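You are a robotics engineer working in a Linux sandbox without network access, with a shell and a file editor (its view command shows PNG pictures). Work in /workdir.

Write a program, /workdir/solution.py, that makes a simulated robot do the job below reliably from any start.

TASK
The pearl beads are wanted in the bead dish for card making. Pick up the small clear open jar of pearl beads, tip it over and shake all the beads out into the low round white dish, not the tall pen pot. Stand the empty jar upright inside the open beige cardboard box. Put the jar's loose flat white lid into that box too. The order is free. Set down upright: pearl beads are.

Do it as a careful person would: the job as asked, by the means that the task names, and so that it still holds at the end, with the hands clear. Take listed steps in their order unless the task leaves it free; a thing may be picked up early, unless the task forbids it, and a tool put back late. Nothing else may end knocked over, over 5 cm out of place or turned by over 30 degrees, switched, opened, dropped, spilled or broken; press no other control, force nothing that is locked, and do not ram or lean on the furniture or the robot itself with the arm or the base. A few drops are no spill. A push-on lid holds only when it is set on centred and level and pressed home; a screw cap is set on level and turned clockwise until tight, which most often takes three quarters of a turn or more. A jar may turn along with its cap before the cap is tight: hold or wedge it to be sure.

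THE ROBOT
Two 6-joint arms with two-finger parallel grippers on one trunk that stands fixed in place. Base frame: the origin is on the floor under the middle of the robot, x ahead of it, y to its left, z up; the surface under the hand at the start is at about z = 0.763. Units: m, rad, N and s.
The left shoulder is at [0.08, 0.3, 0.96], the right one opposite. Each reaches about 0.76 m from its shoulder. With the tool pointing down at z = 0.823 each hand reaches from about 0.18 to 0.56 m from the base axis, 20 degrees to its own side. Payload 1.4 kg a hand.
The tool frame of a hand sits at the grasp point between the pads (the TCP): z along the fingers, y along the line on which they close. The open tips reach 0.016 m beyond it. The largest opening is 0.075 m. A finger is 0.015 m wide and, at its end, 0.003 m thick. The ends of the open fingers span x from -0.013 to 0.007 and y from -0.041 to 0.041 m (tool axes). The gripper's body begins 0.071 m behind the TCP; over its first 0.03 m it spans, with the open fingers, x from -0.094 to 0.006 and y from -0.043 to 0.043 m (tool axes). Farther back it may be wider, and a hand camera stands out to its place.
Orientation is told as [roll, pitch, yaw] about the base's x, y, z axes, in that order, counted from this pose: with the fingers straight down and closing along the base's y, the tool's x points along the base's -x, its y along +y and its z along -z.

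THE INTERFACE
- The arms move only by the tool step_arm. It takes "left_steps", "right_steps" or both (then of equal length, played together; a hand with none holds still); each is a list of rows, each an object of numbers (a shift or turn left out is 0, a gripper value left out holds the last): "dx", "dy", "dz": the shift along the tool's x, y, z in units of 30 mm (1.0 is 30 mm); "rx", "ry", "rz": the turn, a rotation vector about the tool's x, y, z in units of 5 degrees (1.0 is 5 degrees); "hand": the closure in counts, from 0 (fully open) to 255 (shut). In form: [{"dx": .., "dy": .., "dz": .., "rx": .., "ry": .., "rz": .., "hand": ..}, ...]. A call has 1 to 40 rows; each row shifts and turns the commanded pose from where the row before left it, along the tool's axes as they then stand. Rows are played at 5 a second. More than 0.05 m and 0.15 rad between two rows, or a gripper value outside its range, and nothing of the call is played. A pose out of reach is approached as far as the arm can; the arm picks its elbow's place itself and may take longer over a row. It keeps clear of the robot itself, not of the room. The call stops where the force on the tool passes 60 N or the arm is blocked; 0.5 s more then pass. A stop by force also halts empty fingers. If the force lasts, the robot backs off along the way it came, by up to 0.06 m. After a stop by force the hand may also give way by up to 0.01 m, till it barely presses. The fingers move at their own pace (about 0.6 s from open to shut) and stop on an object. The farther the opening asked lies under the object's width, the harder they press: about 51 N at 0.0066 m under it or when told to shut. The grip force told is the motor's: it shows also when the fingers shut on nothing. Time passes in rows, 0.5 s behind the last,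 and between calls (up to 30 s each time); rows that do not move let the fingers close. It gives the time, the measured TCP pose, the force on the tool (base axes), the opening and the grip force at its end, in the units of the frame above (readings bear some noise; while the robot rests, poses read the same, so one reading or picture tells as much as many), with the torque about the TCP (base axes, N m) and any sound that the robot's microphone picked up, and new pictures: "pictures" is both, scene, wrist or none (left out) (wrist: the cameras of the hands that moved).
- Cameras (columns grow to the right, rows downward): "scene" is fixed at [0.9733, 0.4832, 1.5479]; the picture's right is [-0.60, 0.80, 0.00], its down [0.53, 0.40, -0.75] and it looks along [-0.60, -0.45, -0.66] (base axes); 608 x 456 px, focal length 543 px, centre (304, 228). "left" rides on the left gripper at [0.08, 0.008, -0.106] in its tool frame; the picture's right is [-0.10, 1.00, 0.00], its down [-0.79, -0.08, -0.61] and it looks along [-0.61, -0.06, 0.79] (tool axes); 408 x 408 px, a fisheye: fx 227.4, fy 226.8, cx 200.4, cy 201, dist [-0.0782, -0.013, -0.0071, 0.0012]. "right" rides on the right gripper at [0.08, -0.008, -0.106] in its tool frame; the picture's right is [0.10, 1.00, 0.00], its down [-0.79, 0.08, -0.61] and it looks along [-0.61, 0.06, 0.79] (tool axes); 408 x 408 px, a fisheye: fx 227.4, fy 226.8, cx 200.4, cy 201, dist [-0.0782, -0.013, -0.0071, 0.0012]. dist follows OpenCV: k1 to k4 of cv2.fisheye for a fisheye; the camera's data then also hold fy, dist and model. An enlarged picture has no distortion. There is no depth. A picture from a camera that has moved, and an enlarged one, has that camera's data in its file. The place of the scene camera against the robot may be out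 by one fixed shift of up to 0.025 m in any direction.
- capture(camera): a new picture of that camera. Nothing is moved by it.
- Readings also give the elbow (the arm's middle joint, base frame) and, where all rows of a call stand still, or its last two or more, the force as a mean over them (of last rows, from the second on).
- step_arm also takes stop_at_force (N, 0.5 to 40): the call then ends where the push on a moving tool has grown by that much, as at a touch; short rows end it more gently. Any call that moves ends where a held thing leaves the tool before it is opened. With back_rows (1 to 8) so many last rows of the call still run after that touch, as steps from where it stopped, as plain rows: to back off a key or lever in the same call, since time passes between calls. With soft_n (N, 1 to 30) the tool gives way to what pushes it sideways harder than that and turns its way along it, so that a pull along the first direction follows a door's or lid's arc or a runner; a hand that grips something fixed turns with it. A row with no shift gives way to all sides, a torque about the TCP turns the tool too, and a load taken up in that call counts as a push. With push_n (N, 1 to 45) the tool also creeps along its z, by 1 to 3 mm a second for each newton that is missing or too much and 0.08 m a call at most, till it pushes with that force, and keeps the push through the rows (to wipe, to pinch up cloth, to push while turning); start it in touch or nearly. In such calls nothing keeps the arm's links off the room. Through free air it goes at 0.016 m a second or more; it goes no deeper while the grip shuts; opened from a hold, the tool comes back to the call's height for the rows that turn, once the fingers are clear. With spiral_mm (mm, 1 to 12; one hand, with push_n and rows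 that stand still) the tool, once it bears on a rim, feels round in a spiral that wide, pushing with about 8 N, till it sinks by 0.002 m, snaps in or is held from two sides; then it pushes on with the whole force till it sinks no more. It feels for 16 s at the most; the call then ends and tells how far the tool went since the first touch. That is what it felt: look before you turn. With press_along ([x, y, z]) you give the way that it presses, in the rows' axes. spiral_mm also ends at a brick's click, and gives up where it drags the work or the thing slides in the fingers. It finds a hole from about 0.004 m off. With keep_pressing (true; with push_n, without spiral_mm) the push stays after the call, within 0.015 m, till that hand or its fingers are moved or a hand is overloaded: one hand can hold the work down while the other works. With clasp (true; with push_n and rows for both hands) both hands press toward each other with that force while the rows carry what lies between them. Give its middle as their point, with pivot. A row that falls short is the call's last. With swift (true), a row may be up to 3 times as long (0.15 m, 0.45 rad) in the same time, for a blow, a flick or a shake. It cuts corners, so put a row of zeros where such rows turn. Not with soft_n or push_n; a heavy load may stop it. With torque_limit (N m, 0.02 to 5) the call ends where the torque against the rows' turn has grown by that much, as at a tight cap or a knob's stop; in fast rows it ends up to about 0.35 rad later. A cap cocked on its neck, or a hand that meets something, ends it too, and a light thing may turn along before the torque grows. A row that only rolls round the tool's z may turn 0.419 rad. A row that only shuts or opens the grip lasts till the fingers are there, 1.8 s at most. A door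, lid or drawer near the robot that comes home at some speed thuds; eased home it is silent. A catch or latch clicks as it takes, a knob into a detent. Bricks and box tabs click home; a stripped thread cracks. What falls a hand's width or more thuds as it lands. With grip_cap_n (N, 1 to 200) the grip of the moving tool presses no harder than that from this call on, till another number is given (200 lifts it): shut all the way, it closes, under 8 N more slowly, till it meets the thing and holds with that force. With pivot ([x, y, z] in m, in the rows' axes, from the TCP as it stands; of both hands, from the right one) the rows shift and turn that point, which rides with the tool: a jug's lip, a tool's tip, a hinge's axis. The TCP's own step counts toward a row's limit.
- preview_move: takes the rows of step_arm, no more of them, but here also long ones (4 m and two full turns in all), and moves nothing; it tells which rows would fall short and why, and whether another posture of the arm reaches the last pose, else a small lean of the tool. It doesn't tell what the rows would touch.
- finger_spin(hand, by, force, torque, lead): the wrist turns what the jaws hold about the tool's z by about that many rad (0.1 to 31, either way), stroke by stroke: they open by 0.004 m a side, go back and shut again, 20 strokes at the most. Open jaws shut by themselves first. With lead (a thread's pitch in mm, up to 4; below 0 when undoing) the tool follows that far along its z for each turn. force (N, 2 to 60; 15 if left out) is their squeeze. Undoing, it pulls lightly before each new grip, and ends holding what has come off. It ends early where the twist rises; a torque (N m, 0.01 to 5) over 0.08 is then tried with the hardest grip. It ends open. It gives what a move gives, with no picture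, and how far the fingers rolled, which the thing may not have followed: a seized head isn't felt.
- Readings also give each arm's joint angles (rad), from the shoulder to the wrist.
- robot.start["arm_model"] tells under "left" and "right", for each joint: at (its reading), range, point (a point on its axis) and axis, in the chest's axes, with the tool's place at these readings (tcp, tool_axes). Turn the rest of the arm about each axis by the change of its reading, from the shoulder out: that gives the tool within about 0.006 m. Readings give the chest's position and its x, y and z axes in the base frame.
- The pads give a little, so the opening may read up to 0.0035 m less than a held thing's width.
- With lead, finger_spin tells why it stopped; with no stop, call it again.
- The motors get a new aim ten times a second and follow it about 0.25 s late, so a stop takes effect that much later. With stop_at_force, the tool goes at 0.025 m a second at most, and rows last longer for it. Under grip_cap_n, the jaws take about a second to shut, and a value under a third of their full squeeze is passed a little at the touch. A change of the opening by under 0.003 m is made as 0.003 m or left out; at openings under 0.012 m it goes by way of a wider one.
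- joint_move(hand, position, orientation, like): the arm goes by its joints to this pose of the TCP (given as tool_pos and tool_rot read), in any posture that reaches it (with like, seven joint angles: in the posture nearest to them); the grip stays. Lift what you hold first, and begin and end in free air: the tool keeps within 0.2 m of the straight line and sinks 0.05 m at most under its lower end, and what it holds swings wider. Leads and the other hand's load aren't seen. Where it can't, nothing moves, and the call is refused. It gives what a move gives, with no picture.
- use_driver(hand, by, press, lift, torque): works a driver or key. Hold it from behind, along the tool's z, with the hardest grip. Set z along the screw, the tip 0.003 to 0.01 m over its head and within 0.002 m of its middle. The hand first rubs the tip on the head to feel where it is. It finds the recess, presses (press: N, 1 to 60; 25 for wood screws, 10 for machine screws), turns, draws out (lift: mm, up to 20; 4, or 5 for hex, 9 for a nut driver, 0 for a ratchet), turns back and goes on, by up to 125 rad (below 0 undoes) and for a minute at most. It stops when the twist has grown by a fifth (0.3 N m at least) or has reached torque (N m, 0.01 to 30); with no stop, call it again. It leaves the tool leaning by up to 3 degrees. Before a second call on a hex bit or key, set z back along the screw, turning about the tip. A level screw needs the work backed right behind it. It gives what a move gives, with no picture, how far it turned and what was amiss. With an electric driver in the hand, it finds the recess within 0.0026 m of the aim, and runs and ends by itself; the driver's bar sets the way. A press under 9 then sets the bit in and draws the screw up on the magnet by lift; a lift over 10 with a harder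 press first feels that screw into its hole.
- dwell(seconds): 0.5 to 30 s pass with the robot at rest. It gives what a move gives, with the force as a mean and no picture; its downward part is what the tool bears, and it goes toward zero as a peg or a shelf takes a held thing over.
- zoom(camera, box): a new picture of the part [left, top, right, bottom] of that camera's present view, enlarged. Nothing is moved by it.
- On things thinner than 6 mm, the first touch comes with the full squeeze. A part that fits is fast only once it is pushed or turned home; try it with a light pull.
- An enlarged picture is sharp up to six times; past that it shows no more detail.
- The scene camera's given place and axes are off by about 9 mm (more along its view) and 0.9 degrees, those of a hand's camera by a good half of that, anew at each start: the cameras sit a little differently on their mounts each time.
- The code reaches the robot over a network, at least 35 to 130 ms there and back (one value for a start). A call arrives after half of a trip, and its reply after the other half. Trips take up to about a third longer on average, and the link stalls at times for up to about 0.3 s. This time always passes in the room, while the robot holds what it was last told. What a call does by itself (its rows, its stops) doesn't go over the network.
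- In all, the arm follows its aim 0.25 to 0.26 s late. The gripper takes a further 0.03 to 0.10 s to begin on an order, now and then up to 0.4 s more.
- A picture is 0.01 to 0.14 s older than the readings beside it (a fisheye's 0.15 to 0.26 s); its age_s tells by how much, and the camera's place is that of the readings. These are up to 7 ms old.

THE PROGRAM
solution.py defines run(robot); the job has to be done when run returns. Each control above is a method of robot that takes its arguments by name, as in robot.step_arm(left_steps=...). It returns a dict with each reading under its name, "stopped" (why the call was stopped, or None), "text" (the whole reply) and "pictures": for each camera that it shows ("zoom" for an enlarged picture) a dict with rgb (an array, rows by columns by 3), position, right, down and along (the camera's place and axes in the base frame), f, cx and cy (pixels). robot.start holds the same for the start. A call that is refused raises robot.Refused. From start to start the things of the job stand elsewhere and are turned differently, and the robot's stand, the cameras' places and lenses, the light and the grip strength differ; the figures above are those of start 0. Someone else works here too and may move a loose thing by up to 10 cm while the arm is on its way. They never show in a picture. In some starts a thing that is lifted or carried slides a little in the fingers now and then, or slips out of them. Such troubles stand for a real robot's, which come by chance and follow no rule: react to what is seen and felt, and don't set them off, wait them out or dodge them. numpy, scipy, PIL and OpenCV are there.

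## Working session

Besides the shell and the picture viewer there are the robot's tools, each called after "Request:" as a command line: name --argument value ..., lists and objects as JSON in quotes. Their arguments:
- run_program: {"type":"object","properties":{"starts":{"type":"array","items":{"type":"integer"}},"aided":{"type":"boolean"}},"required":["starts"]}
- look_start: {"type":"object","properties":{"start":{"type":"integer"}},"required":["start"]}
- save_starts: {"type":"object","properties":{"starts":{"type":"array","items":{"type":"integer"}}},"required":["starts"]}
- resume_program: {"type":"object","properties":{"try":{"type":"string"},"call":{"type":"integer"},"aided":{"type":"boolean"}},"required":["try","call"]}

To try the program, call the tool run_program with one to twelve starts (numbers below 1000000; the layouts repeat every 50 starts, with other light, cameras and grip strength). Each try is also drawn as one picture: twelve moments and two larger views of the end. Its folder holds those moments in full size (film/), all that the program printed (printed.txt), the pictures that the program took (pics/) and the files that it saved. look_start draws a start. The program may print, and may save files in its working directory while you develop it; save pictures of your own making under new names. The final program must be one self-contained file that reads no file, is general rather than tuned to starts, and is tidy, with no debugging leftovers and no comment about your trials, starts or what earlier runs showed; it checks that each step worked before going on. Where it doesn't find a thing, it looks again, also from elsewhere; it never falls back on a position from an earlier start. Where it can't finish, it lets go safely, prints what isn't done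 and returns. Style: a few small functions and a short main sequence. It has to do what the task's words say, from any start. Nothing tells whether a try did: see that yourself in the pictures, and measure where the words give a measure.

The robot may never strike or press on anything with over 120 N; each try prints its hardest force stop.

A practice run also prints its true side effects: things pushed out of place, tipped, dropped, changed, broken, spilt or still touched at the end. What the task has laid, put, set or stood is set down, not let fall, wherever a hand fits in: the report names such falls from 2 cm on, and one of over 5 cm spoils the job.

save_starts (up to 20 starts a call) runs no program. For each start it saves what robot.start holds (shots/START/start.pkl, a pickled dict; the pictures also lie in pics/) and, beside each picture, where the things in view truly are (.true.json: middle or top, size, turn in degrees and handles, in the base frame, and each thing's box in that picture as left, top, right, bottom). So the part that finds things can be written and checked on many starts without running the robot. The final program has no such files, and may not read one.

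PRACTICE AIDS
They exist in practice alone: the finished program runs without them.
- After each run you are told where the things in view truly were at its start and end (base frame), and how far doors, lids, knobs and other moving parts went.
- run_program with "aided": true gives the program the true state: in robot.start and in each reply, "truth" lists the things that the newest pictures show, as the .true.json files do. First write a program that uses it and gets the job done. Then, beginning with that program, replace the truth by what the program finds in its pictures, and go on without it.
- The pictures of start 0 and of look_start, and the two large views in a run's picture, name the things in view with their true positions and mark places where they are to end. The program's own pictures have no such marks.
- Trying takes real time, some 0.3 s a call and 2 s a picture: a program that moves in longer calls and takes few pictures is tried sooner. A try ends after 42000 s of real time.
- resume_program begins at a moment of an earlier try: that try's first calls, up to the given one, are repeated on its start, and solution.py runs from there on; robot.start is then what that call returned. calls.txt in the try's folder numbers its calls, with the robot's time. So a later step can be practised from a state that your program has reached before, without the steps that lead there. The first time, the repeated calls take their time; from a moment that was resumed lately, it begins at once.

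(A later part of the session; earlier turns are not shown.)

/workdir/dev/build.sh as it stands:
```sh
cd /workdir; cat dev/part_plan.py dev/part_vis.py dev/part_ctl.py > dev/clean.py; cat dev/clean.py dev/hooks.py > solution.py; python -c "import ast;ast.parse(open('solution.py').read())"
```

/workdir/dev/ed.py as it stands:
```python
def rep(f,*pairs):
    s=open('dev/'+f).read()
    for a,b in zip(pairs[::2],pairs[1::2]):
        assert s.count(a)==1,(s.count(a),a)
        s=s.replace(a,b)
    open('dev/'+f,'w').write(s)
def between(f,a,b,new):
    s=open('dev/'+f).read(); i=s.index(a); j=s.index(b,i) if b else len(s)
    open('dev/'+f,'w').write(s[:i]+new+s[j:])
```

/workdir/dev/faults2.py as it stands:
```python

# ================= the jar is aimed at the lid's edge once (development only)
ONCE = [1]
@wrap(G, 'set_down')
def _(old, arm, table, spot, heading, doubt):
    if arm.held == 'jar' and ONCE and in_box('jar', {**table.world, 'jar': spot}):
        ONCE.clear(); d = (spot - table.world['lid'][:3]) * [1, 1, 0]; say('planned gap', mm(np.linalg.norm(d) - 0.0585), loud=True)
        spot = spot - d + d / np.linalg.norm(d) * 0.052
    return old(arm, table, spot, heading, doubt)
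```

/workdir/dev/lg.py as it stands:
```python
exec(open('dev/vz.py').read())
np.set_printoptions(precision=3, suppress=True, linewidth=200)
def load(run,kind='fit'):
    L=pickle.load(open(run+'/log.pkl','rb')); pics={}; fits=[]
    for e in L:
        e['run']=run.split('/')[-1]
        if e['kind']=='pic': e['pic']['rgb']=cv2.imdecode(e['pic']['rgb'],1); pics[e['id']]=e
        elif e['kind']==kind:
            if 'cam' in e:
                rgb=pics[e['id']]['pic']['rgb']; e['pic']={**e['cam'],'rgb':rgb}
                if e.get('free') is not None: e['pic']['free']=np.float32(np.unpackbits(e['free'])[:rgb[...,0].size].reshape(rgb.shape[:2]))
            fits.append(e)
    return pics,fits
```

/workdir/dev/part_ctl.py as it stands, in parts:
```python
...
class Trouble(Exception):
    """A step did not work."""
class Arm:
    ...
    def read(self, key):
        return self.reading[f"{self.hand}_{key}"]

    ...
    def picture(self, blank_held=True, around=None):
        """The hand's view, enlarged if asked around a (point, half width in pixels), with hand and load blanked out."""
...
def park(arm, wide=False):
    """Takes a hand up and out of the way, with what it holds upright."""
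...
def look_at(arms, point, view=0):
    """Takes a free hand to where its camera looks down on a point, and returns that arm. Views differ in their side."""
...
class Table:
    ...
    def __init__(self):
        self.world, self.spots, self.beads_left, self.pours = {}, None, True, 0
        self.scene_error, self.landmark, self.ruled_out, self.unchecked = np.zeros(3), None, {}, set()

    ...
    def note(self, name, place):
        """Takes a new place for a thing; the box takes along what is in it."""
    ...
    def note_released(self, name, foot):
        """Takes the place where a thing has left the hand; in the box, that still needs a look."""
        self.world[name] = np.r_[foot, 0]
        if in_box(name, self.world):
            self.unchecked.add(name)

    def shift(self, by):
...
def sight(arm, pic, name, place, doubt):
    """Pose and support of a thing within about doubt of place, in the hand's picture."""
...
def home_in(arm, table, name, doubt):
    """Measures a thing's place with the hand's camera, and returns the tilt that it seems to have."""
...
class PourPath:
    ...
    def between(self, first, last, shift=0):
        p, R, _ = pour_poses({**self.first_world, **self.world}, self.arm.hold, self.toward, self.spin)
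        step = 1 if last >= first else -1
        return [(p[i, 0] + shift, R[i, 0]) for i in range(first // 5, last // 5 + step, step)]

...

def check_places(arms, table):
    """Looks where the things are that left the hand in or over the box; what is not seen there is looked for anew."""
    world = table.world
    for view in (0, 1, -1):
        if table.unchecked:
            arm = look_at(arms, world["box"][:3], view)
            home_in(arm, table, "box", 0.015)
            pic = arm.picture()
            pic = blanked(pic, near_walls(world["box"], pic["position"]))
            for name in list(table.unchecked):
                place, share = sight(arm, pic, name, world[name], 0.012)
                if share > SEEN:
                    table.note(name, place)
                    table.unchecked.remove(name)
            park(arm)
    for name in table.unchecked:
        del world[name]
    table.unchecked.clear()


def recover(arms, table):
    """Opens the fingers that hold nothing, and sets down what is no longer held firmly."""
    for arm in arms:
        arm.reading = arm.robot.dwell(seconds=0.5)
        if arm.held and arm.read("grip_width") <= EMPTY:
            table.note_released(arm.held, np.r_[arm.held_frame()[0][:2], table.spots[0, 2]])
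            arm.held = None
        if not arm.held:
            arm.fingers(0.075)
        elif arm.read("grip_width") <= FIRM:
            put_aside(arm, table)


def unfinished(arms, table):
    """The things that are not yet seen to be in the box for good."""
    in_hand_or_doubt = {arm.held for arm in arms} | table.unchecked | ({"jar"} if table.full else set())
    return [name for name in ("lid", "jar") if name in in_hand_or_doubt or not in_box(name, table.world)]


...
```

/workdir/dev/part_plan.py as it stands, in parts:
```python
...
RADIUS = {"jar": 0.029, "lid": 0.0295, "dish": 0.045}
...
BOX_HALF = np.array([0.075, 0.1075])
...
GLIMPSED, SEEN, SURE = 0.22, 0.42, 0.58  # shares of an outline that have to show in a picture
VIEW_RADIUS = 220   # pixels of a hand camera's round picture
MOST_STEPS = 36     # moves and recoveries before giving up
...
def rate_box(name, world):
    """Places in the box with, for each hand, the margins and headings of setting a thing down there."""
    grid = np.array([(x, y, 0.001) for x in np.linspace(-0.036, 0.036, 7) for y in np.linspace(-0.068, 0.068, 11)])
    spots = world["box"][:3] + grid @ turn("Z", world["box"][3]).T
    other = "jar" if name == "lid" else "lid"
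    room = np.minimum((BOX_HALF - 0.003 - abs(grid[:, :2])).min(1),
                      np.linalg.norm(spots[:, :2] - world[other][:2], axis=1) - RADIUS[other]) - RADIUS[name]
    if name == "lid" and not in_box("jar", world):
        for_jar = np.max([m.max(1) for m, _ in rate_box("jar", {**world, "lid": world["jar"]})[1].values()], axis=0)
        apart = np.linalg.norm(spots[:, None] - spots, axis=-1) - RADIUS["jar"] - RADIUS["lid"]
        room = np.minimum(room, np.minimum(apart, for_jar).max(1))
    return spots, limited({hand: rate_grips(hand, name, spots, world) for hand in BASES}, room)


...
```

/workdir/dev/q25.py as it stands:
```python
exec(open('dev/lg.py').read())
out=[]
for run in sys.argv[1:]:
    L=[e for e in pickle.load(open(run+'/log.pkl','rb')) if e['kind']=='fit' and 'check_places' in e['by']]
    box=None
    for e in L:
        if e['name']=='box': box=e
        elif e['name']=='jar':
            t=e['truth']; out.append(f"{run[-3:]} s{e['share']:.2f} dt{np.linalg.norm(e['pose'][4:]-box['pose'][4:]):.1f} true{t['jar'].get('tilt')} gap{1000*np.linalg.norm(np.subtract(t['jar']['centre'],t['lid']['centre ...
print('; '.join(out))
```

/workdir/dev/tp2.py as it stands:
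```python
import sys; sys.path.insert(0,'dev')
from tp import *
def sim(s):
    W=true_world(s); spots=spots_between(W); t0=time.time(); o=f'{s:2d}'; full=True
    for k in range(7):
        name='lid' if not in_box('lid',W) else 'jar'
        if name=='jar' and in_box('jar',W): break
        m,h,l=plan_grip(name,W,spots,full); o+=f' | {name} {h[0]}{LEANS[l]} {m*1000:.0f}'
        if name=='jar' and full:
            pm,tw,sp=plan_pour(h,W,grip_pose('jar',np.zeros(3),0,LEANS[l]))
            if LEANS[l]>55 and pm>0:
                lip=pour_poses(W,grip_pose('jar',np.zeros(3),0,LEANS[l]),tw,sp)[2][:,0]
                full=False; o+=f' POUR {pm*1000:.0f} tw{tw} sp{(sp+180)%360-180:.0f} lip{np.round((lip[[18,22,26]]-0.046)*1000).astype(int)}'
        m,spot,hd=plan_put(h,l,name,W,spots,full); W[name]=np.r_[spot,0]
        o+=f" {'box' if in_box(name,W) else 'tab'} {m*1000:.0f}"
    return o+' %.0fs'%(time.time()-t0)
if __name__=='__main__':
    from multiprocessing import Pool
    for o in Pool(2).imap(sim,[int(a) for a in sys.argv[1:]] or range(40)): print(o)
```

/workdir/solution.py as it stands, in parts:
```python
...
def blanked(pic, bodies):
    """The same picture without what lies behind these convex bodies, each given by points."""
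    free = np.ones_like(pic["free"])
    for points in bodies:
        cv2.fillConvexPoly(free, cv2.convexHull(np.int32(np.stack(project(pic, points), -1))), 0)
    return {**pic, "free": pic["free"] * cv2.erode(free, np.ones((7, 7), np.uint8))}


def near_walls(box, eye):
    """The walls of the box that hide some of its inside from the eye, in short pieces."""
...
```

Request:
run_program --starts '[360,361,355,362,365,334]' --aided true

```text
start 360: the program ran to its end; ended at 257 s after 164 calls; force stops 0; side effects: none; picture: runs/035_start360/film.png
truly, at the start (base frame, m): pearl beads jar middle [0.555, 0.006, 0.783], turned 16.0 degrees; bead dish middle [0.427, 0.255, 0.773], turned -145.0 degrees; card box top [0.508, -0.226, 0.751], turned 49.0 degrees; jar lid middle [0.5, 0.108, 0.756], turned -91.0 degrees; card box middle [0.508, -0.226, 0.78], turned 49.0 degrees; cover of the winter card middle [0.79, 0.285, 0.753], turned to -0.0 degrees (shut 0.0, open 170.0); paper sheet middle [0.726, 0.561, 0.752], its own corners [[0.707, 0.688, 0.75], [0.602, 0.596, 0.75], [0.746, 0.434, 0.753], [0.85, 0.527, 0.753]], 100% lying open; paper sheet middle [0.729, 0.566, 0.752], its own corners [[0.707, 0.692, 0.75], [0.604, 0.597, 0.75], [0.751, 0.439, 0.753], [0.854, 0.534, 0.753]], 100% lying open
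truly, at the end (base frame, m): pearl beads jar middle [0.492, -0.204, 0.787], turned -59.0 degrees; bead dish middle [0.427, 0.255, 0.773], turned -145.0 degrees; card box top [0.507, -0.226, 0.751], turned 49.0 degrees; jar lid middle [0.55, -0.232, 0.76], turned -90.0 degrees; card box middle [0.507, -0.226, 0.78], turned 49.0 degrees
truly, parts that move: cover of the winter card turns from 0 (shut) to 170 (open) degrees: -0 at the start, -0 to -0 on the way, -0 at the end; press cover plate turns from 0 (shut) to 108 (open) degrees: 0 at the start, 0 to 0 on the way, 0 at the end; press bed slides from 0 (shut) to 250 (open) mm: 0 at the start, 0 to 0 on the way, 0 at the end; press crank turns from 0 (shut) to 1800 (open) degrees: 0 at the start, 0 to 0 on the way, 0 at the end; press roller turns from 0 (shut) to 360 (open) degrees: -0 at the start, -0 to -0 on the way, -0 at the end; roller bearings slides from 0 (shut) to 3 (open) mm: -0 at the start, -0 to -0 on the way, -0 at the end
#143 planned gap 28

start 361: the program ran to its end; ended at 264 s after 167 calls; force stops 0; side effects: none; picture: runs/035_start361/film.png
truly, at the start (base frame, m): pearl beads jar middle [0.524, 0.076, 0.794], turned -162.0 degrees; bead dish middle [0.474, 0.389, 0.784], turned 166.0 degrees; card box top [0.582, -0.11, 0.763], turned 157.0 degrees; jar lid middle [0.486, 0.196, 0.767], turned -83.0 degrees; card box middle [0.582, -0.11, 0.791], turned 157.0 degrees; cover of the winter card middle [0.75, 0.409, 0.765], turned to -0.0 degrees (shut 0.0, open 170.0); gift tag middle [0.797, 0.257, 0.771], turned -117.0 degrees; craft mat middle [0.799, 0.435, 0.763], turned -83.0 degrees
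truly, at the end (base frame, m): pearl beads jar middle [0.576, -0.148, 0.798], turned -90.0 degrees; bead dish middle [0.474, 0.389, 0.784], turned 166.0 degrees; card box top [0.584, -0.109, 0.763], turned 157.0 degrees; jar lid middle [0.614, -0.099, 0.771], turned -131.0 degrees; card box middle [0.584, -0.109, 0.791], turned 157.0 degrees
truly, parts that move: cover of the winter card turns from 0 (shut) to 170 (open) degrees: -0 at the start, -0 to -0 on the way, -0 at the end; press cover plate turns from 0 (shut) to 108 (open) degrees: 0 at the start, 0 to 0 on the way, 0 at the end; press bed slides from 0 (shut) to 250 (open) mm: 0 at the start, 0 to 0 on the way, 0 at the end; press crank turns from 0 (shut) to 1800 (open) degrees: 0 at the start, 0 to 0 on the way, 0 at the end; press roller turns from 0 (shut) to 360 (open) degrees: -0 at the start, -0 to -0 on the way, -0 at the end; floating hinge of the press cover slides from 0 (shut) to 1 (open) mm: -0.3 at the start, -0.3 to -0.3 on the way, -0.3 at the end; roller bearings slides from 0 (shut) to 3 (open) mm: -0 at the start, -0 to -0 on the way, -0 at the end
#143 planned gap 18

start 355: the program ran to its end; ended at 260 s after 165 calls; force stops 0; side effects: none; picture: runs/035_start355/film.png
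truly, at the start (base frame, m): pearl beads jar middle [0.492, 0.058, 0.789], turned -79.0 degrees; bead dish middle [0.433, 0.326, 0.779], turned 148.0 degrees; card box top [0.553, -0.119, 0.757], turned -37.0 degrees; jar lid middle [0.474, 0.161, 0.762], turned -83.0 degrees; card box middle [0.553, -0.119, 0.786], turned -37.0 degrees; cover of the winter card middle [0.738, 0.373, 0.759], turned to -0.0 degrees (shut 0.0, open 170.0); gift tag middle [0.785, 0.221, 0.765], turned -117.0 degrees; craft mat middle [0.788, 0.399, 0.757], turned -83.0 degrees; paper sheet middle [0.639, 0.639, 0.757], its own corners [[0.604, 0.762, 0.756], [0.512, 0.657, 0.756], [0.675, 0.515, 0.759], [0.767, 0.621, 0.759]], 100% lying open; paper sheet middle [0.642, 0.644, 0.758], its own corners [[0.603, 0.766, 0.756], [0.514, 0.659, 0.756], [0.68, 0.521, 0.759], [0.769, 0.628, 0.759]], 100% lying open
truly, at the end (base frame, m): pearl beads jar middle [0.539, -0.157, 0.798], turned -72.0 degrees; bead dish middle [0.433, 0.326, 0.779], turned 148.0 degrees; card box top [0.556, -0.116, 0.757], turned -37.0 degrees; jar lid middle [0.585, -0.117, 0.766], turned -121.0 degrees; card box middle [0.556, -0.116, 0.786], turned -37.0 degrees
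truly, parts that move: cover of the winter card turns from 0 (shut) to 170 (open) degrees: -0 at the start, -0 to -0 on the way, -0 at the end; press cover plate turns from 0 (shut) to 108 (open) degrees: 0 at the start, 0 to 0 on the way, 0 at the end; press bed slides from 0 (shut) to 250 (open) mm: 0 at the start, 0 to 0 on the way, 0 at the end; press crank turns from 0 (shut) to 1800 (open) degrees: 0 at the start, 0 to 0 on the way, 0 at the end; press roller turns from 0 (shut) to 360 (open) degrees: -0 at the start, -0 to -0 on the way, -0 at the end; floating hinge of the press cover slides from 0 (shut) to 1 (open) mm: -0.3 at the start, -0.3 to -0.3 on the way, -0.3 at the end
#143 planned gap 18

start 362: the program ran to its end; ended at 246 s after 160 calls; force stops 0; side effects: none; picture: runs/035_start362/film.png
truly, at the start (base frame, m): pearl beads jar middle [0.617, -0.05, 0.797], turned 138.0 degrees; bead dish middle [0.485, 0.206, 0.787], turned 1.0 degrees; card box top [0.47, -0.206, 0.766], turned 1.0 degrees; jar lid middle [0.421, 0.093, 0.77], turned -90.0 degrees; card box middle [0.47, -0.206, 0.794], turned 1.0 degrees; cover of the winter card middle [0.709, 0.271, 0.768], turned to -0.0 degrees (shut 0.0, open 170.0); paper sheet middle [0.643, 0.547, 0.766], its own corners [[0.623, 0.674, 0.764], [0.519, 0.58, 0.764], [0.664, 0.42, 0.767], [0.768, 0.513, 0.767]], 100% lying open; paper sheet middle [0.646, 0.551, 0.766], its own corners [[0.623, 0.678, 0.765], [0.521, 0.582, 0.765], [0.669, 0.425, 0.768], [0.771, 0.521, 0.768]], 100% lying open; craft mat middle [0.762, 0.291, 0.766], turned -90.0 degrees; press cover plate middle [0.761, -0.398, 0.807], turned to 0.0 degrees (shut 0.0, open 108.0); press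 bed middle [0.764, -0.397, 0.799], slid to 0.0 (shut 0.0, open 0.25); gift tag middle [0.737, 0.115, 0.774], turned -124.0 degrees; gift tag middle [0.759, 0.427, 0.777], turned -77.0 degrees; gift tag middle [0.833, 0.356, 0.774], turned -70.0 degrees
truly, at the end (base frame, m): pearl beads jar middle [0.467, -0.236, 0.801], turned -177.0 degrees; bead dish middle [0.485, 0.206, 0.787], turned 1.0 degrees; card box top [0.47, -0.206, 0.766], turned 1.0 degrees; jar lid middle [0.469, -0.176, 0.774], turned -122.0 degrees; card box middle [0.47, -0.206, 0.794], turned 1.0 degrees
truly, parts that move: cover of the winter card turns from 0 (shut) to 170 (open) degrees: -0 at the start, -0 to -0 on the way, -0 at the end; press cover plate turns from 0 (shut) to 108 (open) degrees: 0 at the start, 0 to 0 on the way, 0 at the end; press bed slides from 0 (shut) to 250 (open) mm: 0 at the start, 0 to 0 on the way, 0 at the end; press crank turns from 0 (shut) to 1800 (open) degrees: 0 at the start, 0 to 0 on the way, 0 at the end; press roller turns from 0 (shut) to 360 (open) degrees: -0 at the start, -0 to -0 on the way, -0 at the end
#141 planned gap 18

start 365: the program ran to its end; ended at 270 s after 180 calls; force stops 0; side effects: none; picture: runs/035_start365/film.png
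truly, at the start (base frame, m): pearl beads jar middle [0.599, 0.049, 0.79], turned -10.0 degrees; bead dish middle [0.464, 0.289, 0.78], turned 175.0 degrees; card box top [0.475, -0.209, 0.759], turned -29.0 degrees; jar lid middle [0.485, 0.071, 0.763], turned -88.0 degrees; card box middle [0.475, -0.209, 0.787], turned -29.0 degrees; cover of the winter card middle [0.768, 0.259, 0.761], turned to -0.0 degrees (shut 0.0, open 170.0); paper sheet middle [0.693, 0.532, 0.759], its own corners [[0.669, 0.658, 0.757], [0.568, 0.562, 0.757], [0.718, 0.406, 0.76], [0.819, 0.503, 0.76]], 100% lying open; paper sheet middle [0.696, 0.537, 0.759], its own corners [[0.669, 0.662, 0.758], [0.57, 0.563, 0.758], [0.723, 0.411, 0.761], [0.822, 0.51, 0.761]], 100% lying open; craft mat middle [0.82, 0.28, 0.759], turned -88.0 degrees; gift tag middle [0.812, 0.416, 0.769], turned -75.0 degrees
truly, at the end (base frame, m): pearl beads jar middle [0.462, -0.242, 0.794], turned 2.0 degrees; bead dish middle [0.464, 0.289, 0.78], turned 175.0 degrees; card box top [0.476, -0.209, 0.759], turned -29.0 degrees; jar lid middle [0.496, -0.192, 0.767], turned -140.0 degrees; card box middle [0.476, -0.209, 0.787], turned -29.0 degrees
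truly, parts that move: cover of the winter card turns from 0 (shut) to 170 (open) degrees: -0 at the start, -0 to -0 on the way, -0 at the end; press cover plate turns from 0 (shut) to 108 (open) degrees: 0 at the start, 0 to 0 on the way, 0 at the end; press bed slides from 0 (shut) to 250 (open) mm: 0 at the start, 0 to 0 on the way, 0 at the end; floating hinge of the press cover slides from 0 (shut) to 1 (open) mm: -0.3 at the start, -0.3 to -0.3 on the way, -0.3 at the end
#15 Trouble: the lid stands elsewhere
#158 planned gap 16

start 334: the program ran to its end; ended at 194 s after 133 calls; force stops 0; side effects: none; picture: runs/035_start334/film.png
truly, at the start (base frame, m): pearl beads jar middle [0.416, -0.296, 0.794], turned -6.0 degrees; bead dish middle [0.484, -0.035, 0.784], turned 55.0 degrees; card box top [0.273, -0.495, 0.762], turned 118.0 degrees; jar lid middle [0.401, -0.176, 0.767], turned -129.0 degrees; card box middle [0.273, -0.495, 0.791], turned 118.0 degrees; gift tag middle [0.66, -0.358, 0.77], turned -163.0 degrees; cover of the winter card middle [0.737, -0.219, 0.764], turned to -0.0 degrees (shut 0.0, open 170.0); gift tag middle [0.74, -0.388, 0.771], turned -170.0 degrees; craft mat middle [0.79, -0.237, 0.762], turned -129.0 degrees; gift tag middle [0.803, -0.355, 0.776], turned -166.0 degrees
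truly, at the end (base frame, m): pearl beads jar middle [0.259, -0.521, 0.798], turned -73.0 degrees; bead dish middle [0.484, -0.035, 0.784], turned 55.0 degrees; card box top [0.273, -0.495, 0.762], turned 118.0 degrees; jar lid middle [0.302, -0.481, 0.771], turned 161.0 degrees; card box middle [0.273, -0.495, 0.791], turned 118.0 degrees; press cover plate middle [0.354, -0.771, 0.803], turned to 0.0 degrees (shut 0.0, open 108.0); press bed middle [0.357, -0.772, 0.795], slid to 0.0 (shut 0.0, open 0.25)
truly, parts that move: cover of the winter card turns from 0 (shut) to 170 (open) degrees: -0 at the start, -0 to -0 on the way, -0 at the end; press cover plate turns from 0 (shut) to 108 (open) degrees: 0 at the start, 0 to 0 on the way, 0 at the end; press bed slides from 0 (shut) to 250 (open) mm: 0 at the start, 0 to 0 on the way, 0 at the end; roller bearings slides from 0 (shut) to 3 (open) mm: -0 at the start, -0 to -0 on the way, -0 at the end; press roller turns from 0 (shut) to 360 (open) degrees: -0 at the start, -0 to -0 on the way, -0 at the end; press crank turns from 0 (shut) to 1800 (open) degrees: 0 at the start, 0 to 0 on the way, 0 at the end
#114 planned gap 13
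```

```bash
cd /workdir && cp dev/clean_034.py solution.py; python dev/q25.py runs/035_*; for r in runs/035_*; do echo $r; sed -n '/planned gap/,$p' $r/detail.txt | grep -v "fingers\|=> " | sed 's/, /,/g' | cut -c1-110; done
```

```text
334 s0.71 dt2.3 true0 gap0; 355 s0.66 dt9.1 true14 gap2; 360 s0.66 dt2.8 true0 gap6; 361 s0.58 dt3.7 true0 gap4; 362 s0.77 dt1.8 true0 gap2; 365 s0.81 dt2.4 true0 gap2
runs/035_start334
! #114 planned gap 13
  #119 [truth] lid moved by [3,-3,1] tilt 3
  #120 lower jar dz -11 vs expected 7 True F [-0.2,2.1,4.7] true over table 9 tilt 2
  #121 [truth] jar moved by [2,1,-7] tilt 0
  #121 [truth] lid moved by [2,2,-3] tilt 0
  #122 [truth] jar moved by [-3,4,0] tilt 0
  #126 sight<home_in<check_places box 0.70 d=[0,-1,-5] [119.   -0.6   1. ] off [-3,-5,-2]
  #127 sight<check_places<next_step jar 0.71 d=[-7,7,-4] [0.  1.2 2.4] off [-3,-3,-3]
runs/035_start355
! #143 planned gap 18
  #150 lower jar dz -8 vs expected 14 True F [0.5,-0.7,4.0] true over table 13 tilt 5
  #151 [truth] jar moved by [-5,-11,-7] tilt 15
  #152 [truth] jar moved by [-9,2,-1] tilt 14
  #158 sight<home_in<check_places box 0.80 d=[-4,15,-3] [140.    3.8   0.4] off [0,10,-1]
  #159 sight<check_places<next_step jar 0.66 d=[-8,-3,-16] [ 0.   7.2 -8. ] off [5,15,-5]
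runs/035_start360
! #143 planned gap 28
  #150 lower jar dz -6 vs expected 14 True F [1.3,0.7,5.0] true over table 15 tilt 1
  #151 [truth] jar moved by [-11,5,-11] tilt 0
  #152 [truth] jar moved by [-2,-2,0] tilt 0
  #157 sight<home_in<check_places box 0.83 d=[1,5,-1] [46.   1.3 -1. ] off [2,1,0]
  #158 sight<check_places<next_step jar 0.66 d=[-12,4,-11] [ 0.  -0.6  1. ] off [3,3,-1]
runs/035_start361
! #143 planned gap 18
  #152 lower jar dz -12 vs expected 5 True F [0.4,-0.4,4.2] true over table 4 tilt 1
  #154 [truth] jar moved by [-8,1,0] tilt 0
  #160 sight<home_in<check_places box 0.81 d=[3,14,3] [156.1   3.1  -1. ] off [2,10,8]
  #161 sight<check_places<next_step jar 0.58 d=[-4,-1,-6] [0.  0.8 1.9] off [4,12,1]
runs/035_start362
! #141 planned gap 18
  #146 lower jar dz -14 vs expected 2 True F [0.8,0.1,4.5] true over table 4 tilt 3
  #147 [truth] jar moved by [-2,1,-2] tilt 0
  #153 sight<home_in<check_places box 0.72 d=[4,6,-1] [ 3.5  1.4 -1.5] off [7,6,0]
  #154 sight<check_places<next_step jar 0.77 d=[3,0,-5] [0.  0.4 0. ] off [8,3,-6]
runs/035_start365
! #158 planned gap 16
  #165 lower jar dz -17 vs expected 2 True F [0.4,-0.8,4.0] true over table 4 tilt 1
  #173 sight<home_in<check_places box 0.76 d=[-3,6,-3] [150.3   1.   -0.6] off [0,4,-2]
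  #174 sight<check_places<next_step jar 0.81 d=[0,-1,-1] [0.  1.  1.8] off [-2,5,-4]
```

```bash
cd /workdir && cat > dev/tmp.py <<'E'
exec(open('dev/ed.py').read())
rep('part_plan.py',
'''    room = np.minimum((BOX_HALF - 0.003 - abs(grid[:, :2])).min(1),
                      np.linalg.norm(spots[:, :2] - world[other][:2], axis=1) - RADIUS[other]) - RADIUS[name]
''','''    spacing = RADIUS["jar"] + RADIUS["lid"] + 0.003
    room = np.minimum((BOX_HALF - 0.003 - abs(grid[:, :2])).min(1) - RADIUS[name],
                      np.linalg.norm(spots[:, :2] - world[other][:2], axis=1) - spacing)
''',
'''axis=-1) - RADIUS["jar"] - RADIUS["lid"]
''','''axis=-1) - spacing
''',
'''VIEW_RADIUS = 220 ''','''UPRIGHT = 6.5       # degrees by which a standing jar may seem to lean against the box's floor
VIEW_RADIUS = 220 ''')
rep('part_ctl.py',
"self.world, self.spots, self.beads_left, self.pours = {}, None, True, 0", "self.world, self.spots, self.beads_left, self.pours, self.jar_leans = {}, None, True, 0, False",
'''        self.world[name] = np.r_[foot, 0]
        if in_box''','''        self.world[name] = np.r_[foot, 0]
        if name == "jar":
            self.jar_leans = False
        if in_box''',
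'''({"jar"} if table.full else set())''','''({"jar"} if table.full or table.jar_leans else set())''')
between('part_ctl.py','def check_places(', 'def recover(', '''def check_places(arms, table):
    """Looks at the things that left the hand in or over the box; what is not seen there is looked for anew."""
    world, doubtful = table.world, set(table.unchecked)
    for view in (0, 1, -1):
        if not doubtful:
            break
        arm = look_at(arms, world["box"][:3], view)
        floor_tilt = home_in(arm, table, "box", 0.015)
        pic = arm.picture()
        pic = blanked(pic, near_walls(world["box"], pic["position"]))
        for name in list(doubtful):
            place, share = sight(arm, pic, name, world[name], 0.012)
            if share > SEEN:
                table.note(name, place)
                table.unchecked.discard(name)
                if name == "jar":
                    table.jar_leans = np.linalg.norm(place[4:] - floor_tilt) > UPRIGHT
                if name == "lid" or not table.jar_leans:
                    doubtful.remove(name)
        park(arm)
    for name in table.unchecked:
        del world[name]
    table.unchecked.clear()
    if doubtful:
        raise Trouble("not seen level in the box: " + ", ".join(doubtful))


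''')
E
python dev/tmp.py && bash dev/build.sh && python dev/tp2.py 24 26 32 37 10 36 | cut -c1-140; sed -i 's/\* 0.052/* 0.046/' dev/faults2.py; cat dev/faults2.py >> solution.py
```

```text
24 | lid r26 9 box 9 | jar l57 16 POUR 18 tw100.81013901959872 sp-20 lip[15 22 46] tab 13 | jar r57 12 box 13 6s
26 | lid r46 6 box 7 | jar l57 16 POUR 18 tw-86.33443300609046 sp20 lip[15 22 46] tab 8 | jar r33 7 box 8 7s
32 | lid r33 6 box 6 | jar l57 13 POUR 14 tw-92.98496020464333 sp35 lip[17 36 62] tab 5 | jar r57 4 box 5 6s
37 | lid r33 7 box 7 | jar l57 16 POUR 19 tw-91.54375765146715 sp15 lip[15 18 45] tab 10 | jar r57 9 box 10 8s
10 | lid r33 21 box 21 | jar l57 16 POUR 19 tw-93.99047434305899 sp15 lip[15 18 45] tab 18 | jar r18 20 box 20 8s
36 | lid r33 20 box 21 | jar l62 3 POUR 22 tw-89.1250163489018 sp10 lip[14 12 30] box 5 8s
```

Request:
run_program --starts '[360,361,355,362,326,334]' --aided true

```text
start 360: the program ran to its end; ended at 282 s after 177 calls; force stops 0; side effects: none; picture: runs/036_start360/film.png
truly, at the start (base frame, m): pearl beads jar middle [0.555, 0.006, 0.783], turned 16.0 degrees; bead dish middle [0.427, 0.255, 0.773], turned -145.0 degrees; card box top [0.508, -0.226, 0.751], turned 49.0 degrees; jar lid middle [0.5, 0.108, 0.756], turned -91.0 degrees; card box middle [0.508, -0.226, 0.78], turned 49.0 degrees; cover of the winter card middle [0.79, 0.285, 0.753], turned to -0.0 degrees (shut 0.0, open 170.0); paper sheet middle [0.726, 0.561, 0.752], its own corners [[0.707, 0.688, 0.75], [0.602, 0.596, 0.75], [0.746, 0.434, 0.753], [0.85, 0.527, 0.753]], 100% lying open; paper sheet middle [0.729, 0.566, 0.752], its own corners [[0.707, 0.692, 0.75], [0.604, 0.597, 0.75], [0.751, 0.439, 0.753],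 [0.854, 0.534, 0.753]], 100% lying open
truly, at the end (base frame, m): pearl beads jar middle [0.47, -0.192, 0.787], turned -46.0 degrees; bead dish middle [0.427, 0.255, 0.773], turned -145.0 degrees; card box top [0.508, -0.225, 0.751], turned 49.0 degrees; jar lid middle [0.572, -0.231, 0.76], turned -89.0 degrees; card box middle [0.508, -0.225, 0.78], turned 49.0 degrees
truly, parts that move: cover of the winter card turns from 0 (shut) to 170 (open) degrees: -0 at the start, -0 to -0 on the way, -0 at the end; press cover plate turns from 0 (shut) to 108 (open) degrees: 0 at the start, 0 to 0 on the way, 0 at the end; press bed slides from 0 (shut) to 250 (open) mm: 0 at the start, 0 to 0 on the way, 0 at the end; press crank turns from 0 (shut) to 1800 (open) degrees: 0 at the start, 0 to 0 on the way, 0 at the end; press roller turns from 0 (shut) to 360 (open) degrees: -0 at the start, -0 to -0 on the way, -0 at the end; roller bearings slides from 0 (shut) to 3 (open) mm: -0 at the start, -0 to -0 on the way, -0 at the end; floating hinge of the press cover slides from 0 (shut) to 1 (open) mm: -0.3 at the start, -0.3 to -0.3 on the way, -0.3 at the end
#107 planned gap 16
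#131 Trouble: not seen level in the box: jar

start 361: the program ran to its end; ended at 206 s after 131 calls; force stops 0; side effects: none; picture: runs/036_start361/film.png
truly, at the start (base frame, m): pearl beads jar middle [0.524, 0.076, 0.794], turned -162.0 degrees; bead dish middle [0.474, 0.389, 0.784], turned 166.0 degrees; card box top [0.582, -0.11, 0.763], turned 157.0 degrees; jar lid middle [0.486, 0.196, 0.767], turned -83.0 degrees; card box middle [0.582, -0.11, 0.791], turned 157.0 degrees; cover of the winter card middle [0.75, 0.409, 0.765], turned to -0.0 degrees (shut 0.0, open 170.0); gift tag middle [0.797, 0.257, 0.771], turned -117.0 degrees; craft mat middle [0.799, 0.435, 0.763], turned -83.0 degrees
truly, at the end (base frame, m): pearl beads jar middle [0.587, -0.142, 0.798], turned 179.0 degrees; bead dish middle [0.474, 0.389, 0.784], turned 166.0 degrees; card box top [0.582, -0.11, 0.763], turned 157.0 degrees; jar lid middle [0.621, -0.094, 0.771], turned -134.0 degrees; card box middle [0.582, -0.11, 0.791], turned 157.0 degrees
truly, parts that move: cover of the winter card turns from 0 (shut) to 170 (open) degrees: -0 at the start, -0 to -0 on the way, -0 at the end; press cover plate turns from 0 (shut) to 108 (open) degrees: 0 at the start, 0 to 0 on the way, 0 at the end; press bed slides from 0 (shut) to 250 (open) mm: 0 at the start, 0 to 0 on the way, 0 at the end; press crank turns from 0 (shut) to 1800 (open) degrees: 0 at the start, 0 to 0 on the way, 0 at the end; press roller turns from 0 (shut) to 360 (open) degrees: -0 at the start, -0 to -0 on the way, -0 at the end; roller bearings slides from 0 (shut) to 3 (open) mm: -0 at the start, -0 to -0 on the way, -0 at the end
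#112 planned gap 12

start 355: the program ran to its end; ended at 725 s after 453 calls; force stops 0; side effects: jar pearls tipped; jar pearls was dropped, not set down; picture: runs/036_start355/film.png
truly, at the start (base frame, m): pearl beads jar middle [0.492, 0.058, 0.789], turned -79.0 degrees; bead dish middle [0.433, 0.326, 0.779], turned 148.0 degrees; card box top [0.553, -0.119, 0.757], turned -37.0 degrees; jar lid middle [0.474, 0.161, 0.762], turned -83.0 degrees; card box middle [0.553, -0.119, 0.786], turned -37.0 degrees; cover of the winter card middle [0.738, 0.373, 0.759], turned to -0.0 degrees (shut 0.0, open 170.0); gift tag middle [0.785, 0.221, 0.765], turned -117.0 degrees; craft mat middle [0.788, 0.399, 0.757], turned -83.0 degrees; paper sheet middle [0.639, 0.639, 0.757], its own corners [[0.604, 0.762, 0.756], [0.512, 0.657, 0.756], [0.675, 0.515, 0.759], [0.767, 0.621, 0.759]], 100% lying open; paper sheet middle [0.642, 0.644, 0.758], its own corners [[0.603, 0.766, 0.756], [0.514, 0.659, 0.756], [0.68, 0.521, 0.759], [0.769, 0.628, 0.759]], 100% lying open
truly, at the end (base frame, m): pearl beads jar middle [0.416, -0.397, 0.785], turned -46.0 degrees; bead dish middle [0.433, 0.326, 0.779], turned 148.0 degrees; card box top [0.553, -0.119, 0.757], turned -37.0 degrees; jar lid middle [0.581, -0.115, 0.766], turned -132.0 degrees; card box middle [0.553, -0.119, 0.786], turned -37.0 degrees
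truly, parts that move: cover of the winter card turns from 0 (shut) to 170 (open) degrees: -0 at the start, -0 to -0 on the way, -0 at the end; press cover plate turns from 0 (shut) to 108 (open) degrees: 0 at the start, 0 to 0 on the way, 0 at the end; press bed slides from 0 (shut) to 250 (open) mm: 0 at the start, 0 to 0 on the way, 0 at the end; press crank turns from 0 (shut) to 1800 (open) degrees: 0 at the start, 0 to 0 on the way, 0 at the end; press roller turns from 0 (shut) to 360 (open) degrees: -0 at the start, -0 to -0 on the way, -0 at the end; floating hinge of the press cover slides from 0 (shut) to 1 (open) mm: -0.3 at the start, -0.3 to -0.3 on the way, -0.3 at the end
#136 planned gap 14
#163 Trouble: not seen level in the box: jar
#180 Trouble: the jar is not where it was
#208 Trouble: the box stands elsewhere
#213 Trouble: the jar slipped
#227 Trouble: the jar stands elsewhere
#241 Trouble: the jar stands elsewhere
#255 Trouble: the jar stands elsewhere
#269 Trouble: the jar is not where it was
#298 Trouble: the jar stands elsewhere
#312 Trouble: the jar stands elsewhere
#326 Trouble: the jar is not where it was
#356 Trouble: the jar stands elsewhere
#370 Trouble: the jar stands elsewhere
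#385 Trouble: the jar is not where it was
#415 Trouble: the jar stands elsewhere
#430 Trouble: the jar stands elsewhere
#445 Trouble: the jar is not where it was
#451 Not done: putting the jar into the box

start 362: the program ran to its end; ended at 249 s after 163 calls; force stops 0; side effects: none; picture: runs/036_start362/film.png
truly, at the start (base frame, m): pearl beads jar middle [0.617, -0.05, 0.797], turned 138.0 degrees; bead dish middle [0.485, 0.206, 0.787], turned 1.0 degrees; card box top [0.47, -0.206, 0.766], turned 1.0 degrees; jar lid middle [0.421, 0.093, 0.77], turned -90.0 degrees; card box middle [0.47, -0.206, 0.794], turned 1.0 degrees; cover of the winter card middle [0.709, 0.271, 0.768], turned to -0.0 degrees (shut 0.0, open 170.0); paper sheet middle [0.643, 0.547, 0.766], its own corners [[0.623, 0.674, 0.764], [0.519, 0.58, 0.764], [0.664, 0.42, 0.767], [0.768, 0.513, 0.767]], 100% lying open; paper sheet middle [0.646, 0.551, 0.766], its own corners [[0.623, 0.678, 0.765], [0.521, 0.582, 0.765], [0.669, 0.425, 0.768], [0.771, 0.521, 0.768]], 100% lying open; craft mat middle [0.762, 0.291, 0.766], turned -90.0 degrees; press cover plate middle [0.761, -0.398, 0.807], turned to 0.0 degrees (shut 0.0, open 108.0); press bed middle [0.764, -0.397, 0.799], slid to 0.0 (shut 0.0, open 0.25); gift tag middle [0.737, 0.115, 0.774], turned -124.0 degrees; gift tag middle [0.759, 0.427, 0.777], turned -77.0 degrees; gift tag middle [0.833, 0.356, 0.774], turned -70.0 degrees
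truly, at the end (base frame, m): pearl beads jar middle [0.465, -0.236, 0.801], turned -177.0 degrees; bead dish middle [0.485, 0.206, 0.787], turned 1.0 degrees; card box top [0.47, -0.206, 0.766], turned 1.0 degrees; jar lid middle [0.479, -0.178, 0.774], turned -122.0 degrees; card box middle [0.47, -0.206, 0.794], turned 1.0 degrees
truly, parts that move: cover of the winter card turns from 0 (shut) to 170 (open) degrees: -0 at the start, -0 to -0 on the way, -0 at the end; press cover plate turns from 0 (shut) to 108 (open) degrees: 0 at the start, 0 to 0 on the way, 0 at the end; press bed slides from 0 (shut) to 250 (open) mm: 0 at the start, 0 to 0 on the way, 0 at the end; press crank turns from 0 (shut) to 1800 (open) degrees: 0 at the start, 0 to 0 on the way, 0 at the end; press roller turns from 0 (shut) to 360 (open) degrees: -0 at the start, -0 to -0 on the way, -0 at the end
#142 planned gap 16

start 326: the program ran to its end; ended at 253 s after 161 calls; force stops 0; side effects: none; picture: runs/036_start326/film.png
truly, at the start (base frame, m): pearl beads jar middle [0.568, 0.025, 0.782], turned 91.0 degrees; bead dish middle [0.564, 0.35, 0.772], turned -90.0 degrees; card box top [0.681, -0.157, 0.75], turned -59.0 degrees; jar lid middle [0.499, 0.102, 0.755], turned -94.0 degrees; card box middle [0.681, -0.157, 0.779], turned -59.0 degrees; cover of the winter card middle [0.799, 0.261, 0.753], turned to -0.0 degrees (shut 0.0, open 170.0); press cover plate middle [0.806, -0.41, 0.791], turned to 0.0 degrees (shut 0.0, open 108.0); press bed middle [0.809, -0.409, 0.784], slid to 0.0 (shut 0.0, open 0.25)
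truly, at the end (base frame, m): pearl beads jar middle [0.686, -0.155, 0.786], turned 44.0 degrees; bead dish middle [0.564, 0.35, 0.772], turned -90.0 degrees; card box top [0.683, -0.156, 0.75], turned -58.0 degrees; jar lid middle [0.639, -0.192, 0.759], turned -113.0 degrees; card box middle [0.683, -0.156, 0.779], turned -58.0 degrees
truly, parts that move: cover of the winter card turns from 0 (shut) to 170 (open) degrees: -0 at the start, -0 to -0 on the way, -0 at the end; press cover plate turns from 0 (shut) to 108 (open) degrees: 0 at the start, 0 to 0 on the way, 0 at the end; press bed slides from 0 (shut) to 250 (open) mm: 0 at the start, 0 to 0 on the way, 0 at the end; press crank turns from 0 (shut) to 1800 (open) degrees: 0 at the start, 0 to 0 on the way, 0 at the end; press roller turns from 0 (shut) to 360 (open) degrees: -0 at the start, -0 to -0 on the way, -0 at the end; floating hinge of the press cover slides from 0 (shut) to 1 (open) mm: -0.3 at the start, -0.3 to -0.3 on the way, -0.3 at the end; roller bearings slides from 0 (shut) to 3 (open) mm: -0 at the start, -0 to -0 on the way, -0 at the end
#141 planned gap 8

start 334: the program ran to its end; ended at 196 s after 142 calls; force stops 0; side effects: none; picture: runs/036_start334/film.png
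truly, at the start (base frame, m): pearl beads jar middle [0.416, -0.296, 0.794], turned -6.0 degrees; bead dish middle [0.484, -0.035, 0.784], turned 55.0 degrees; card box top [0.273, -0.495, 0.762], turned 118.0 degrees; jar lid middle [0.401, -0.176, 0.767], turned -129.0 degrees; card box middle [0.273, -0.495, 0.791], turned 118.0 degrees; gift tag middle [0.66, -0.358, 0.77], turned -163.0 degrees; cover of the winter card middle [0.737, -0.219, 0.764], turned to -0.0 degrees (shut 0.0, open 170.0); gift tag middle [0.74, -0.388, 0.771], turned -170.0 degrees; craft mat middle [0.79, -0.237, 0.762], turned -129.0 degrees; gift tag middle [0.803, -0.355, 0.776], turned -166.0 degrees
truly, at the end (base frame, m): pearl beads jar middle [0.299, -0.496, 0.804], turned -39.0 degrees; bead dish middle [0.484, -0.035, 0.784], turned 55.0 degrees; card box top [0.273, -0.495, 0.762], turned 118.0 degrees; jar lid middle [0.25, -0.507, 0.771], turned 138.0 degrees; card box middle [0.273, -0.495, 0.791], turned 118.0 degrees; press cover plate middle [0.354, -0.771, 0.803], turned to 0.0 degrees (shut 0.0, open 108.0); press bed middle [0.357, -0.772, 0.795], slid to 0.0 (shut 0.0, open 0.25)
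truly, parts that move: cover of the winter card turns from 0 (shut) to 170 (open) degrees: -0 at the start, -0 to -0 on the way, -0 at the end; press cover plate turns from 0 (shut) to 108 (open) degrees: 0 at the start, 0 to 0 on the way, 0 at the end; press bed slides from 0 (shut) to 250 (open) mm: 0 at the start, 0 to 0 on the way, 0 at the end; roller bearings slides from 0 (shut) to 3 (open) mm: -0 at the start, -0 to -0 on the way, -0 at the end; press roller turns from 0 (shut) to 360 (open) degrees: -0 at the start, -0 to -0 on the way, -0 at the end; press crank turns from 0 (shut) to 1800 (open) degrees: 0 at the start, 0 to 0 on the way, 0 at the end; floating hinge of the press cover slides from 0 (shut) to 1 (open) mm: -0.3 at the start, -0.3 to -0.3 on the way, -0.3 at the end
#118 planned gap 19
```

```bash
cd /workdir && cp dev/clean.py solution.py; python dev/q25.py runs/036_*; for r in runs/036_*; do echo $r; sed -n '/planned gap/,$p' $r/detail.txt | grep -v "fingers\|=> \|close_up\|check_hold\|check_places" | sed 's/, /,/g' | cut -c1-110; done
```

```text
326 s0.50 dt2.4 true0 gap1; 334 s0.58 dt9.2 true19 gap-8; 334 s0.76 dt5.9 true19 gap-8; 355 s0.62 dt10.8 true15 gap-2; 355 s0.62 dt8.1 true15 gap-2; 355 s0.45 dt11.2 true15 gap-2; 360 s0.69 dt9.7 true15 gap-1; 360 s0.55 dt8.0 true15 gap-1; 360 s0.74 dt9.9 true15 gap-1; 360 s0.76 dt4.6 true0 gap51; 361 s0.52 dt3.0 true0 gap0; 362 s0.73 dt2.0 true0 gap1
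runs/036_start326
! #141 planned gap 8
  #145 [truth] lid moved by [-2,-2,0] tilt 0
  #147 lower jar dz -15 vs expected 4 True F [-3.7,-1.3,5.8] true over table 3 tilt 3
  #149 [truth] jar moved by [-2,-3,0] tilt 0
runs/036_start334
! #118 planned gap 19
  #123 lower jar dz -1 vs expected 16 True F [0.1,0.5,3.7] true over table 15 tilt 2
  #124 [truth] jar moved by [7,-3,-4] tilt 17
  #125 [truth] jar moved by [-3,5,-2] tilt 19
  #125 [truth] lid moved by [-3,-1,1] tilt 0
runs/036_start355
! #136 planned gap 14
  #142 lower jar dz -2 vs expected 16 True F [-1.7,-1.0,4.3] true over table 13 tilt 5
  #143 [truth] jar moved by [-11,-6,-7] tilt 15
! #163 Trouble: not seen level in the box: jar
  #171 plan_grip ['jar'] 12 right 1
  #174 sight<home_in<pick jar 0.56 d=[30,18,9] [ 0.   5.9 -5.6] off [7,17,-12]
  #178 sight<home_in<pick jar 0.61 d=[14,13,1] [ 0.   8.8 -7.4] off [7,15,-15]
  #180 sight<home_in<pick jar 0.37 d=[-2,2,14] [ 0.   4.6 -0.7] off [-7,3,-3]
! #180 Trouble: the jar is not where it was
  #189 plan_grip ['jar'] 12 right 1
  #192 sight<home_in<pick jar 0.67 d=[6,14,6] [ 0.  10.9 -5.8] off [1,16,-12]
  #198 sight<home_in<pick jar 0.47 d=[15,23,5] [0.  2.6 2.5] off [0,10,-8]
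  #200 sight<home_in<pick jar 0.45 d=[1,4,5] [ 0.   0.  -3.4] off [4,10,-3]
  #205   hold jar bel-true [4,7,-10] tilt bel 2 true 16
  #205 plan_put ['right','jar'] 8 [ 0.527 -0.153  0.773] 29.524592942146683
  #207   hold jar bel-true [8,4,-10] tilt bel 1 true 16
  #208 sight<home_in<put box 0.61 d=[-24,-5,-13] [139.2   4.7  -0.2] off [2,6,3]
! #208 Trouble: the box stands elsewhere
  #213 [stopped] stopped in row 6 (right hand): the held thing left the tool; the commanded pose is now the me
  #213 [text] heard: thud
! #213 Trouble: the jar slipped
  #224 plan_grip ['jar'] 14 right 1
  #227 sight<home_in<pick jar 0.10 d=[-60,-61,-1] [ 0.  -2.8  1. ] off [-33,85,22]
! #227 Trouble: the jar stands elsewhere
  #238 plan_grip ['jar'] 14 right 1
  #241 sight<home_in<pick jar 0.34 d=[1,-46,16] [ 0.   2.8 -0.4] off [-27,30,20]
! #241 Trouble: the jar stands elsewhere
  #252 plan_grip ['jar'] 14 right 1
  #255 sight<home_in<pick jar 0.29 d=[-46,-22,-18] [ 0.   0.9 -5. ] off [-211,132,-5]
! #255 Trouble: the jar stands elsewhere
  #266 plan_grip ['jar'] 14 right 1
  #269 sight<home_in<pick jar 0.31 d=[11,-11,-10] [ 0.  -1.2 -3.7] off [-229,266,15]
! #269 Trouble: the jar is not where it was
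  #295 plan_grip ['jar'] 8 left 5
  #298 sight<home_in<pick jar 0.58 d=[-37,-15,8] [ 0.   1.5 -1.8] off [-45,695,54]
! #298 Trouble: the jar stands elsewhere
  #309 plan_grip ['jar'] 9 right 7
  #312 sight<home_in<pick jar 0.44 d=[7,-22,-3] [0.  2.4 2.6] off [-42,669,52]
! #312 Trouble: the jar stands elsewhere
  #323 plan_grip ['jar'] 10 right 6
  #326 sight<home_in<pick jar 0.41 d=[-4,0,1] [0.  3.5 4.1] off [-39,662,54]
! #326 Trouble: the jar is not where it was
  #353 plan_grip ['jar'] 8 left 5
  #356 sight<home_in<pick jar 0.57 d=[-45,-18,13] [ 0.  -0.   2.9] off [-53,692,58]
! #356 Trouble: the jar stands elsewhere
  #367 plan_grip ['jar'] 9 right 7
  #370 sight<home_in<pick jar 0.45 d=[1,-26,-4] [0.  1.7 1.1] off [-44,666,53]
! #370 Trouble: the jar stands elsewhere
  #381 plan_grip ['jar'] 10 right 6
  #385 sight<home_in<pick jar 0.38 d=[-2,-9,6] [0.  3.  1.2] off [-43,652,59]
! #385 Trouble: the jar is not where it was
  #412 plan_grip ['jar'] 8 left 5
  #415 sight<home_in<pick jar 0.53 d=[-32,-14,6] [ 0.  -1.1 -1.1] off [-41,694,50]
! #415 Trouble: the jar stands elsewhere
  #426 plan_grip ['jar'] 9 right 7
  #430 sight<home_in<pick jar 0.45 d=[2,-25,-6] [0.  2.9 3.3] off [-40,670,48]
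! #430 Trouble: the jar stands elsewhere
  #441 plan_grip ['jar'] 10 right 6
  #445 sight<home_in<pick jar 0.40 d=[3,0,0] [ 0.   0.5 -1. ] off [-29,663,49]
! #445 Trouble: the jar is not where it was
! #451 Not done: putting the jar into the box
runs/036_start360
! #107 planned gap 16
  #111 lower jar dz 0 vs expected 16 True F [3.2,-2.0,1.8] true over table 12 tilt 6
  #112 [truth] jar moved by [-2,5,-5] tilt 15
  #112 [truth] lid moved by [16,0,0] tilt 0
! #131 Trouble: not seen level in the box: jar
  #139 plan_grip ['jar'] 21 right 1
  #142 sight<home_in<pick jar 0.68 d=[36,-3,-7] [ 0.  -1.1 -9.4] off [12,2,-4]
  #146 sight<home_in<pick jar 0.67 d=[23,-5,16] [  0.   -3.3 -12.6] off [8,0,6]
  #149 sight<home_in<pick jar 0.43 d=[2,1,1] [ 0.   3.2 -2.1] off [-7,5,4]
  #151 [truth] jar moved by [-1,4,0] tilt 13
  #154 [slid] jar [7,0,2] tilt -9.0
  #154   hold jar bel-true [1,2,1] tilt bel 10 true 13
  #154 plan_put ['right','jar'] 21 [ 0.486 -0.188  0.75 ] -45.294985903276896
  #156   hold jar bel-true [1,0,0] tilt bel 1 true 4
  #157 sight<home_in<put box 0.60 d=[-16,2,-2] [45.6  1.8  0.6] off [1,0,-3]
  #157 plan_put ['right','jar'] 21 [ 0.472 -0.192  0.749] -45.276719028687864
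  #163 lower jar dz -15 vs expected 5 True F [-0.5,-0.7,4.8] true over table 4 tilt 3
runs/036_start361
! #112 planned gap 12
  #116 [truth] lid moved by [3,2,0] tilt 0
  #117 lower jar dz -10 vs expected 7 True F [-4.6,4.0,3.4] true over table 4 tilt 6
  #118 [truth] jar moved by [-2,-3,-3] tilt 0
runs/036_start362
! #142 planned gap 16
  #149 lower jar dz -7 vs expected 12 True F [0.4,-1.3,5.2] true over table 9 tilt 3
  #150 [truth] jar moved by [-2,-3,-3] tilt 8
  #151 [truth] jar moved by [-1,3,-4] tilt 0
```

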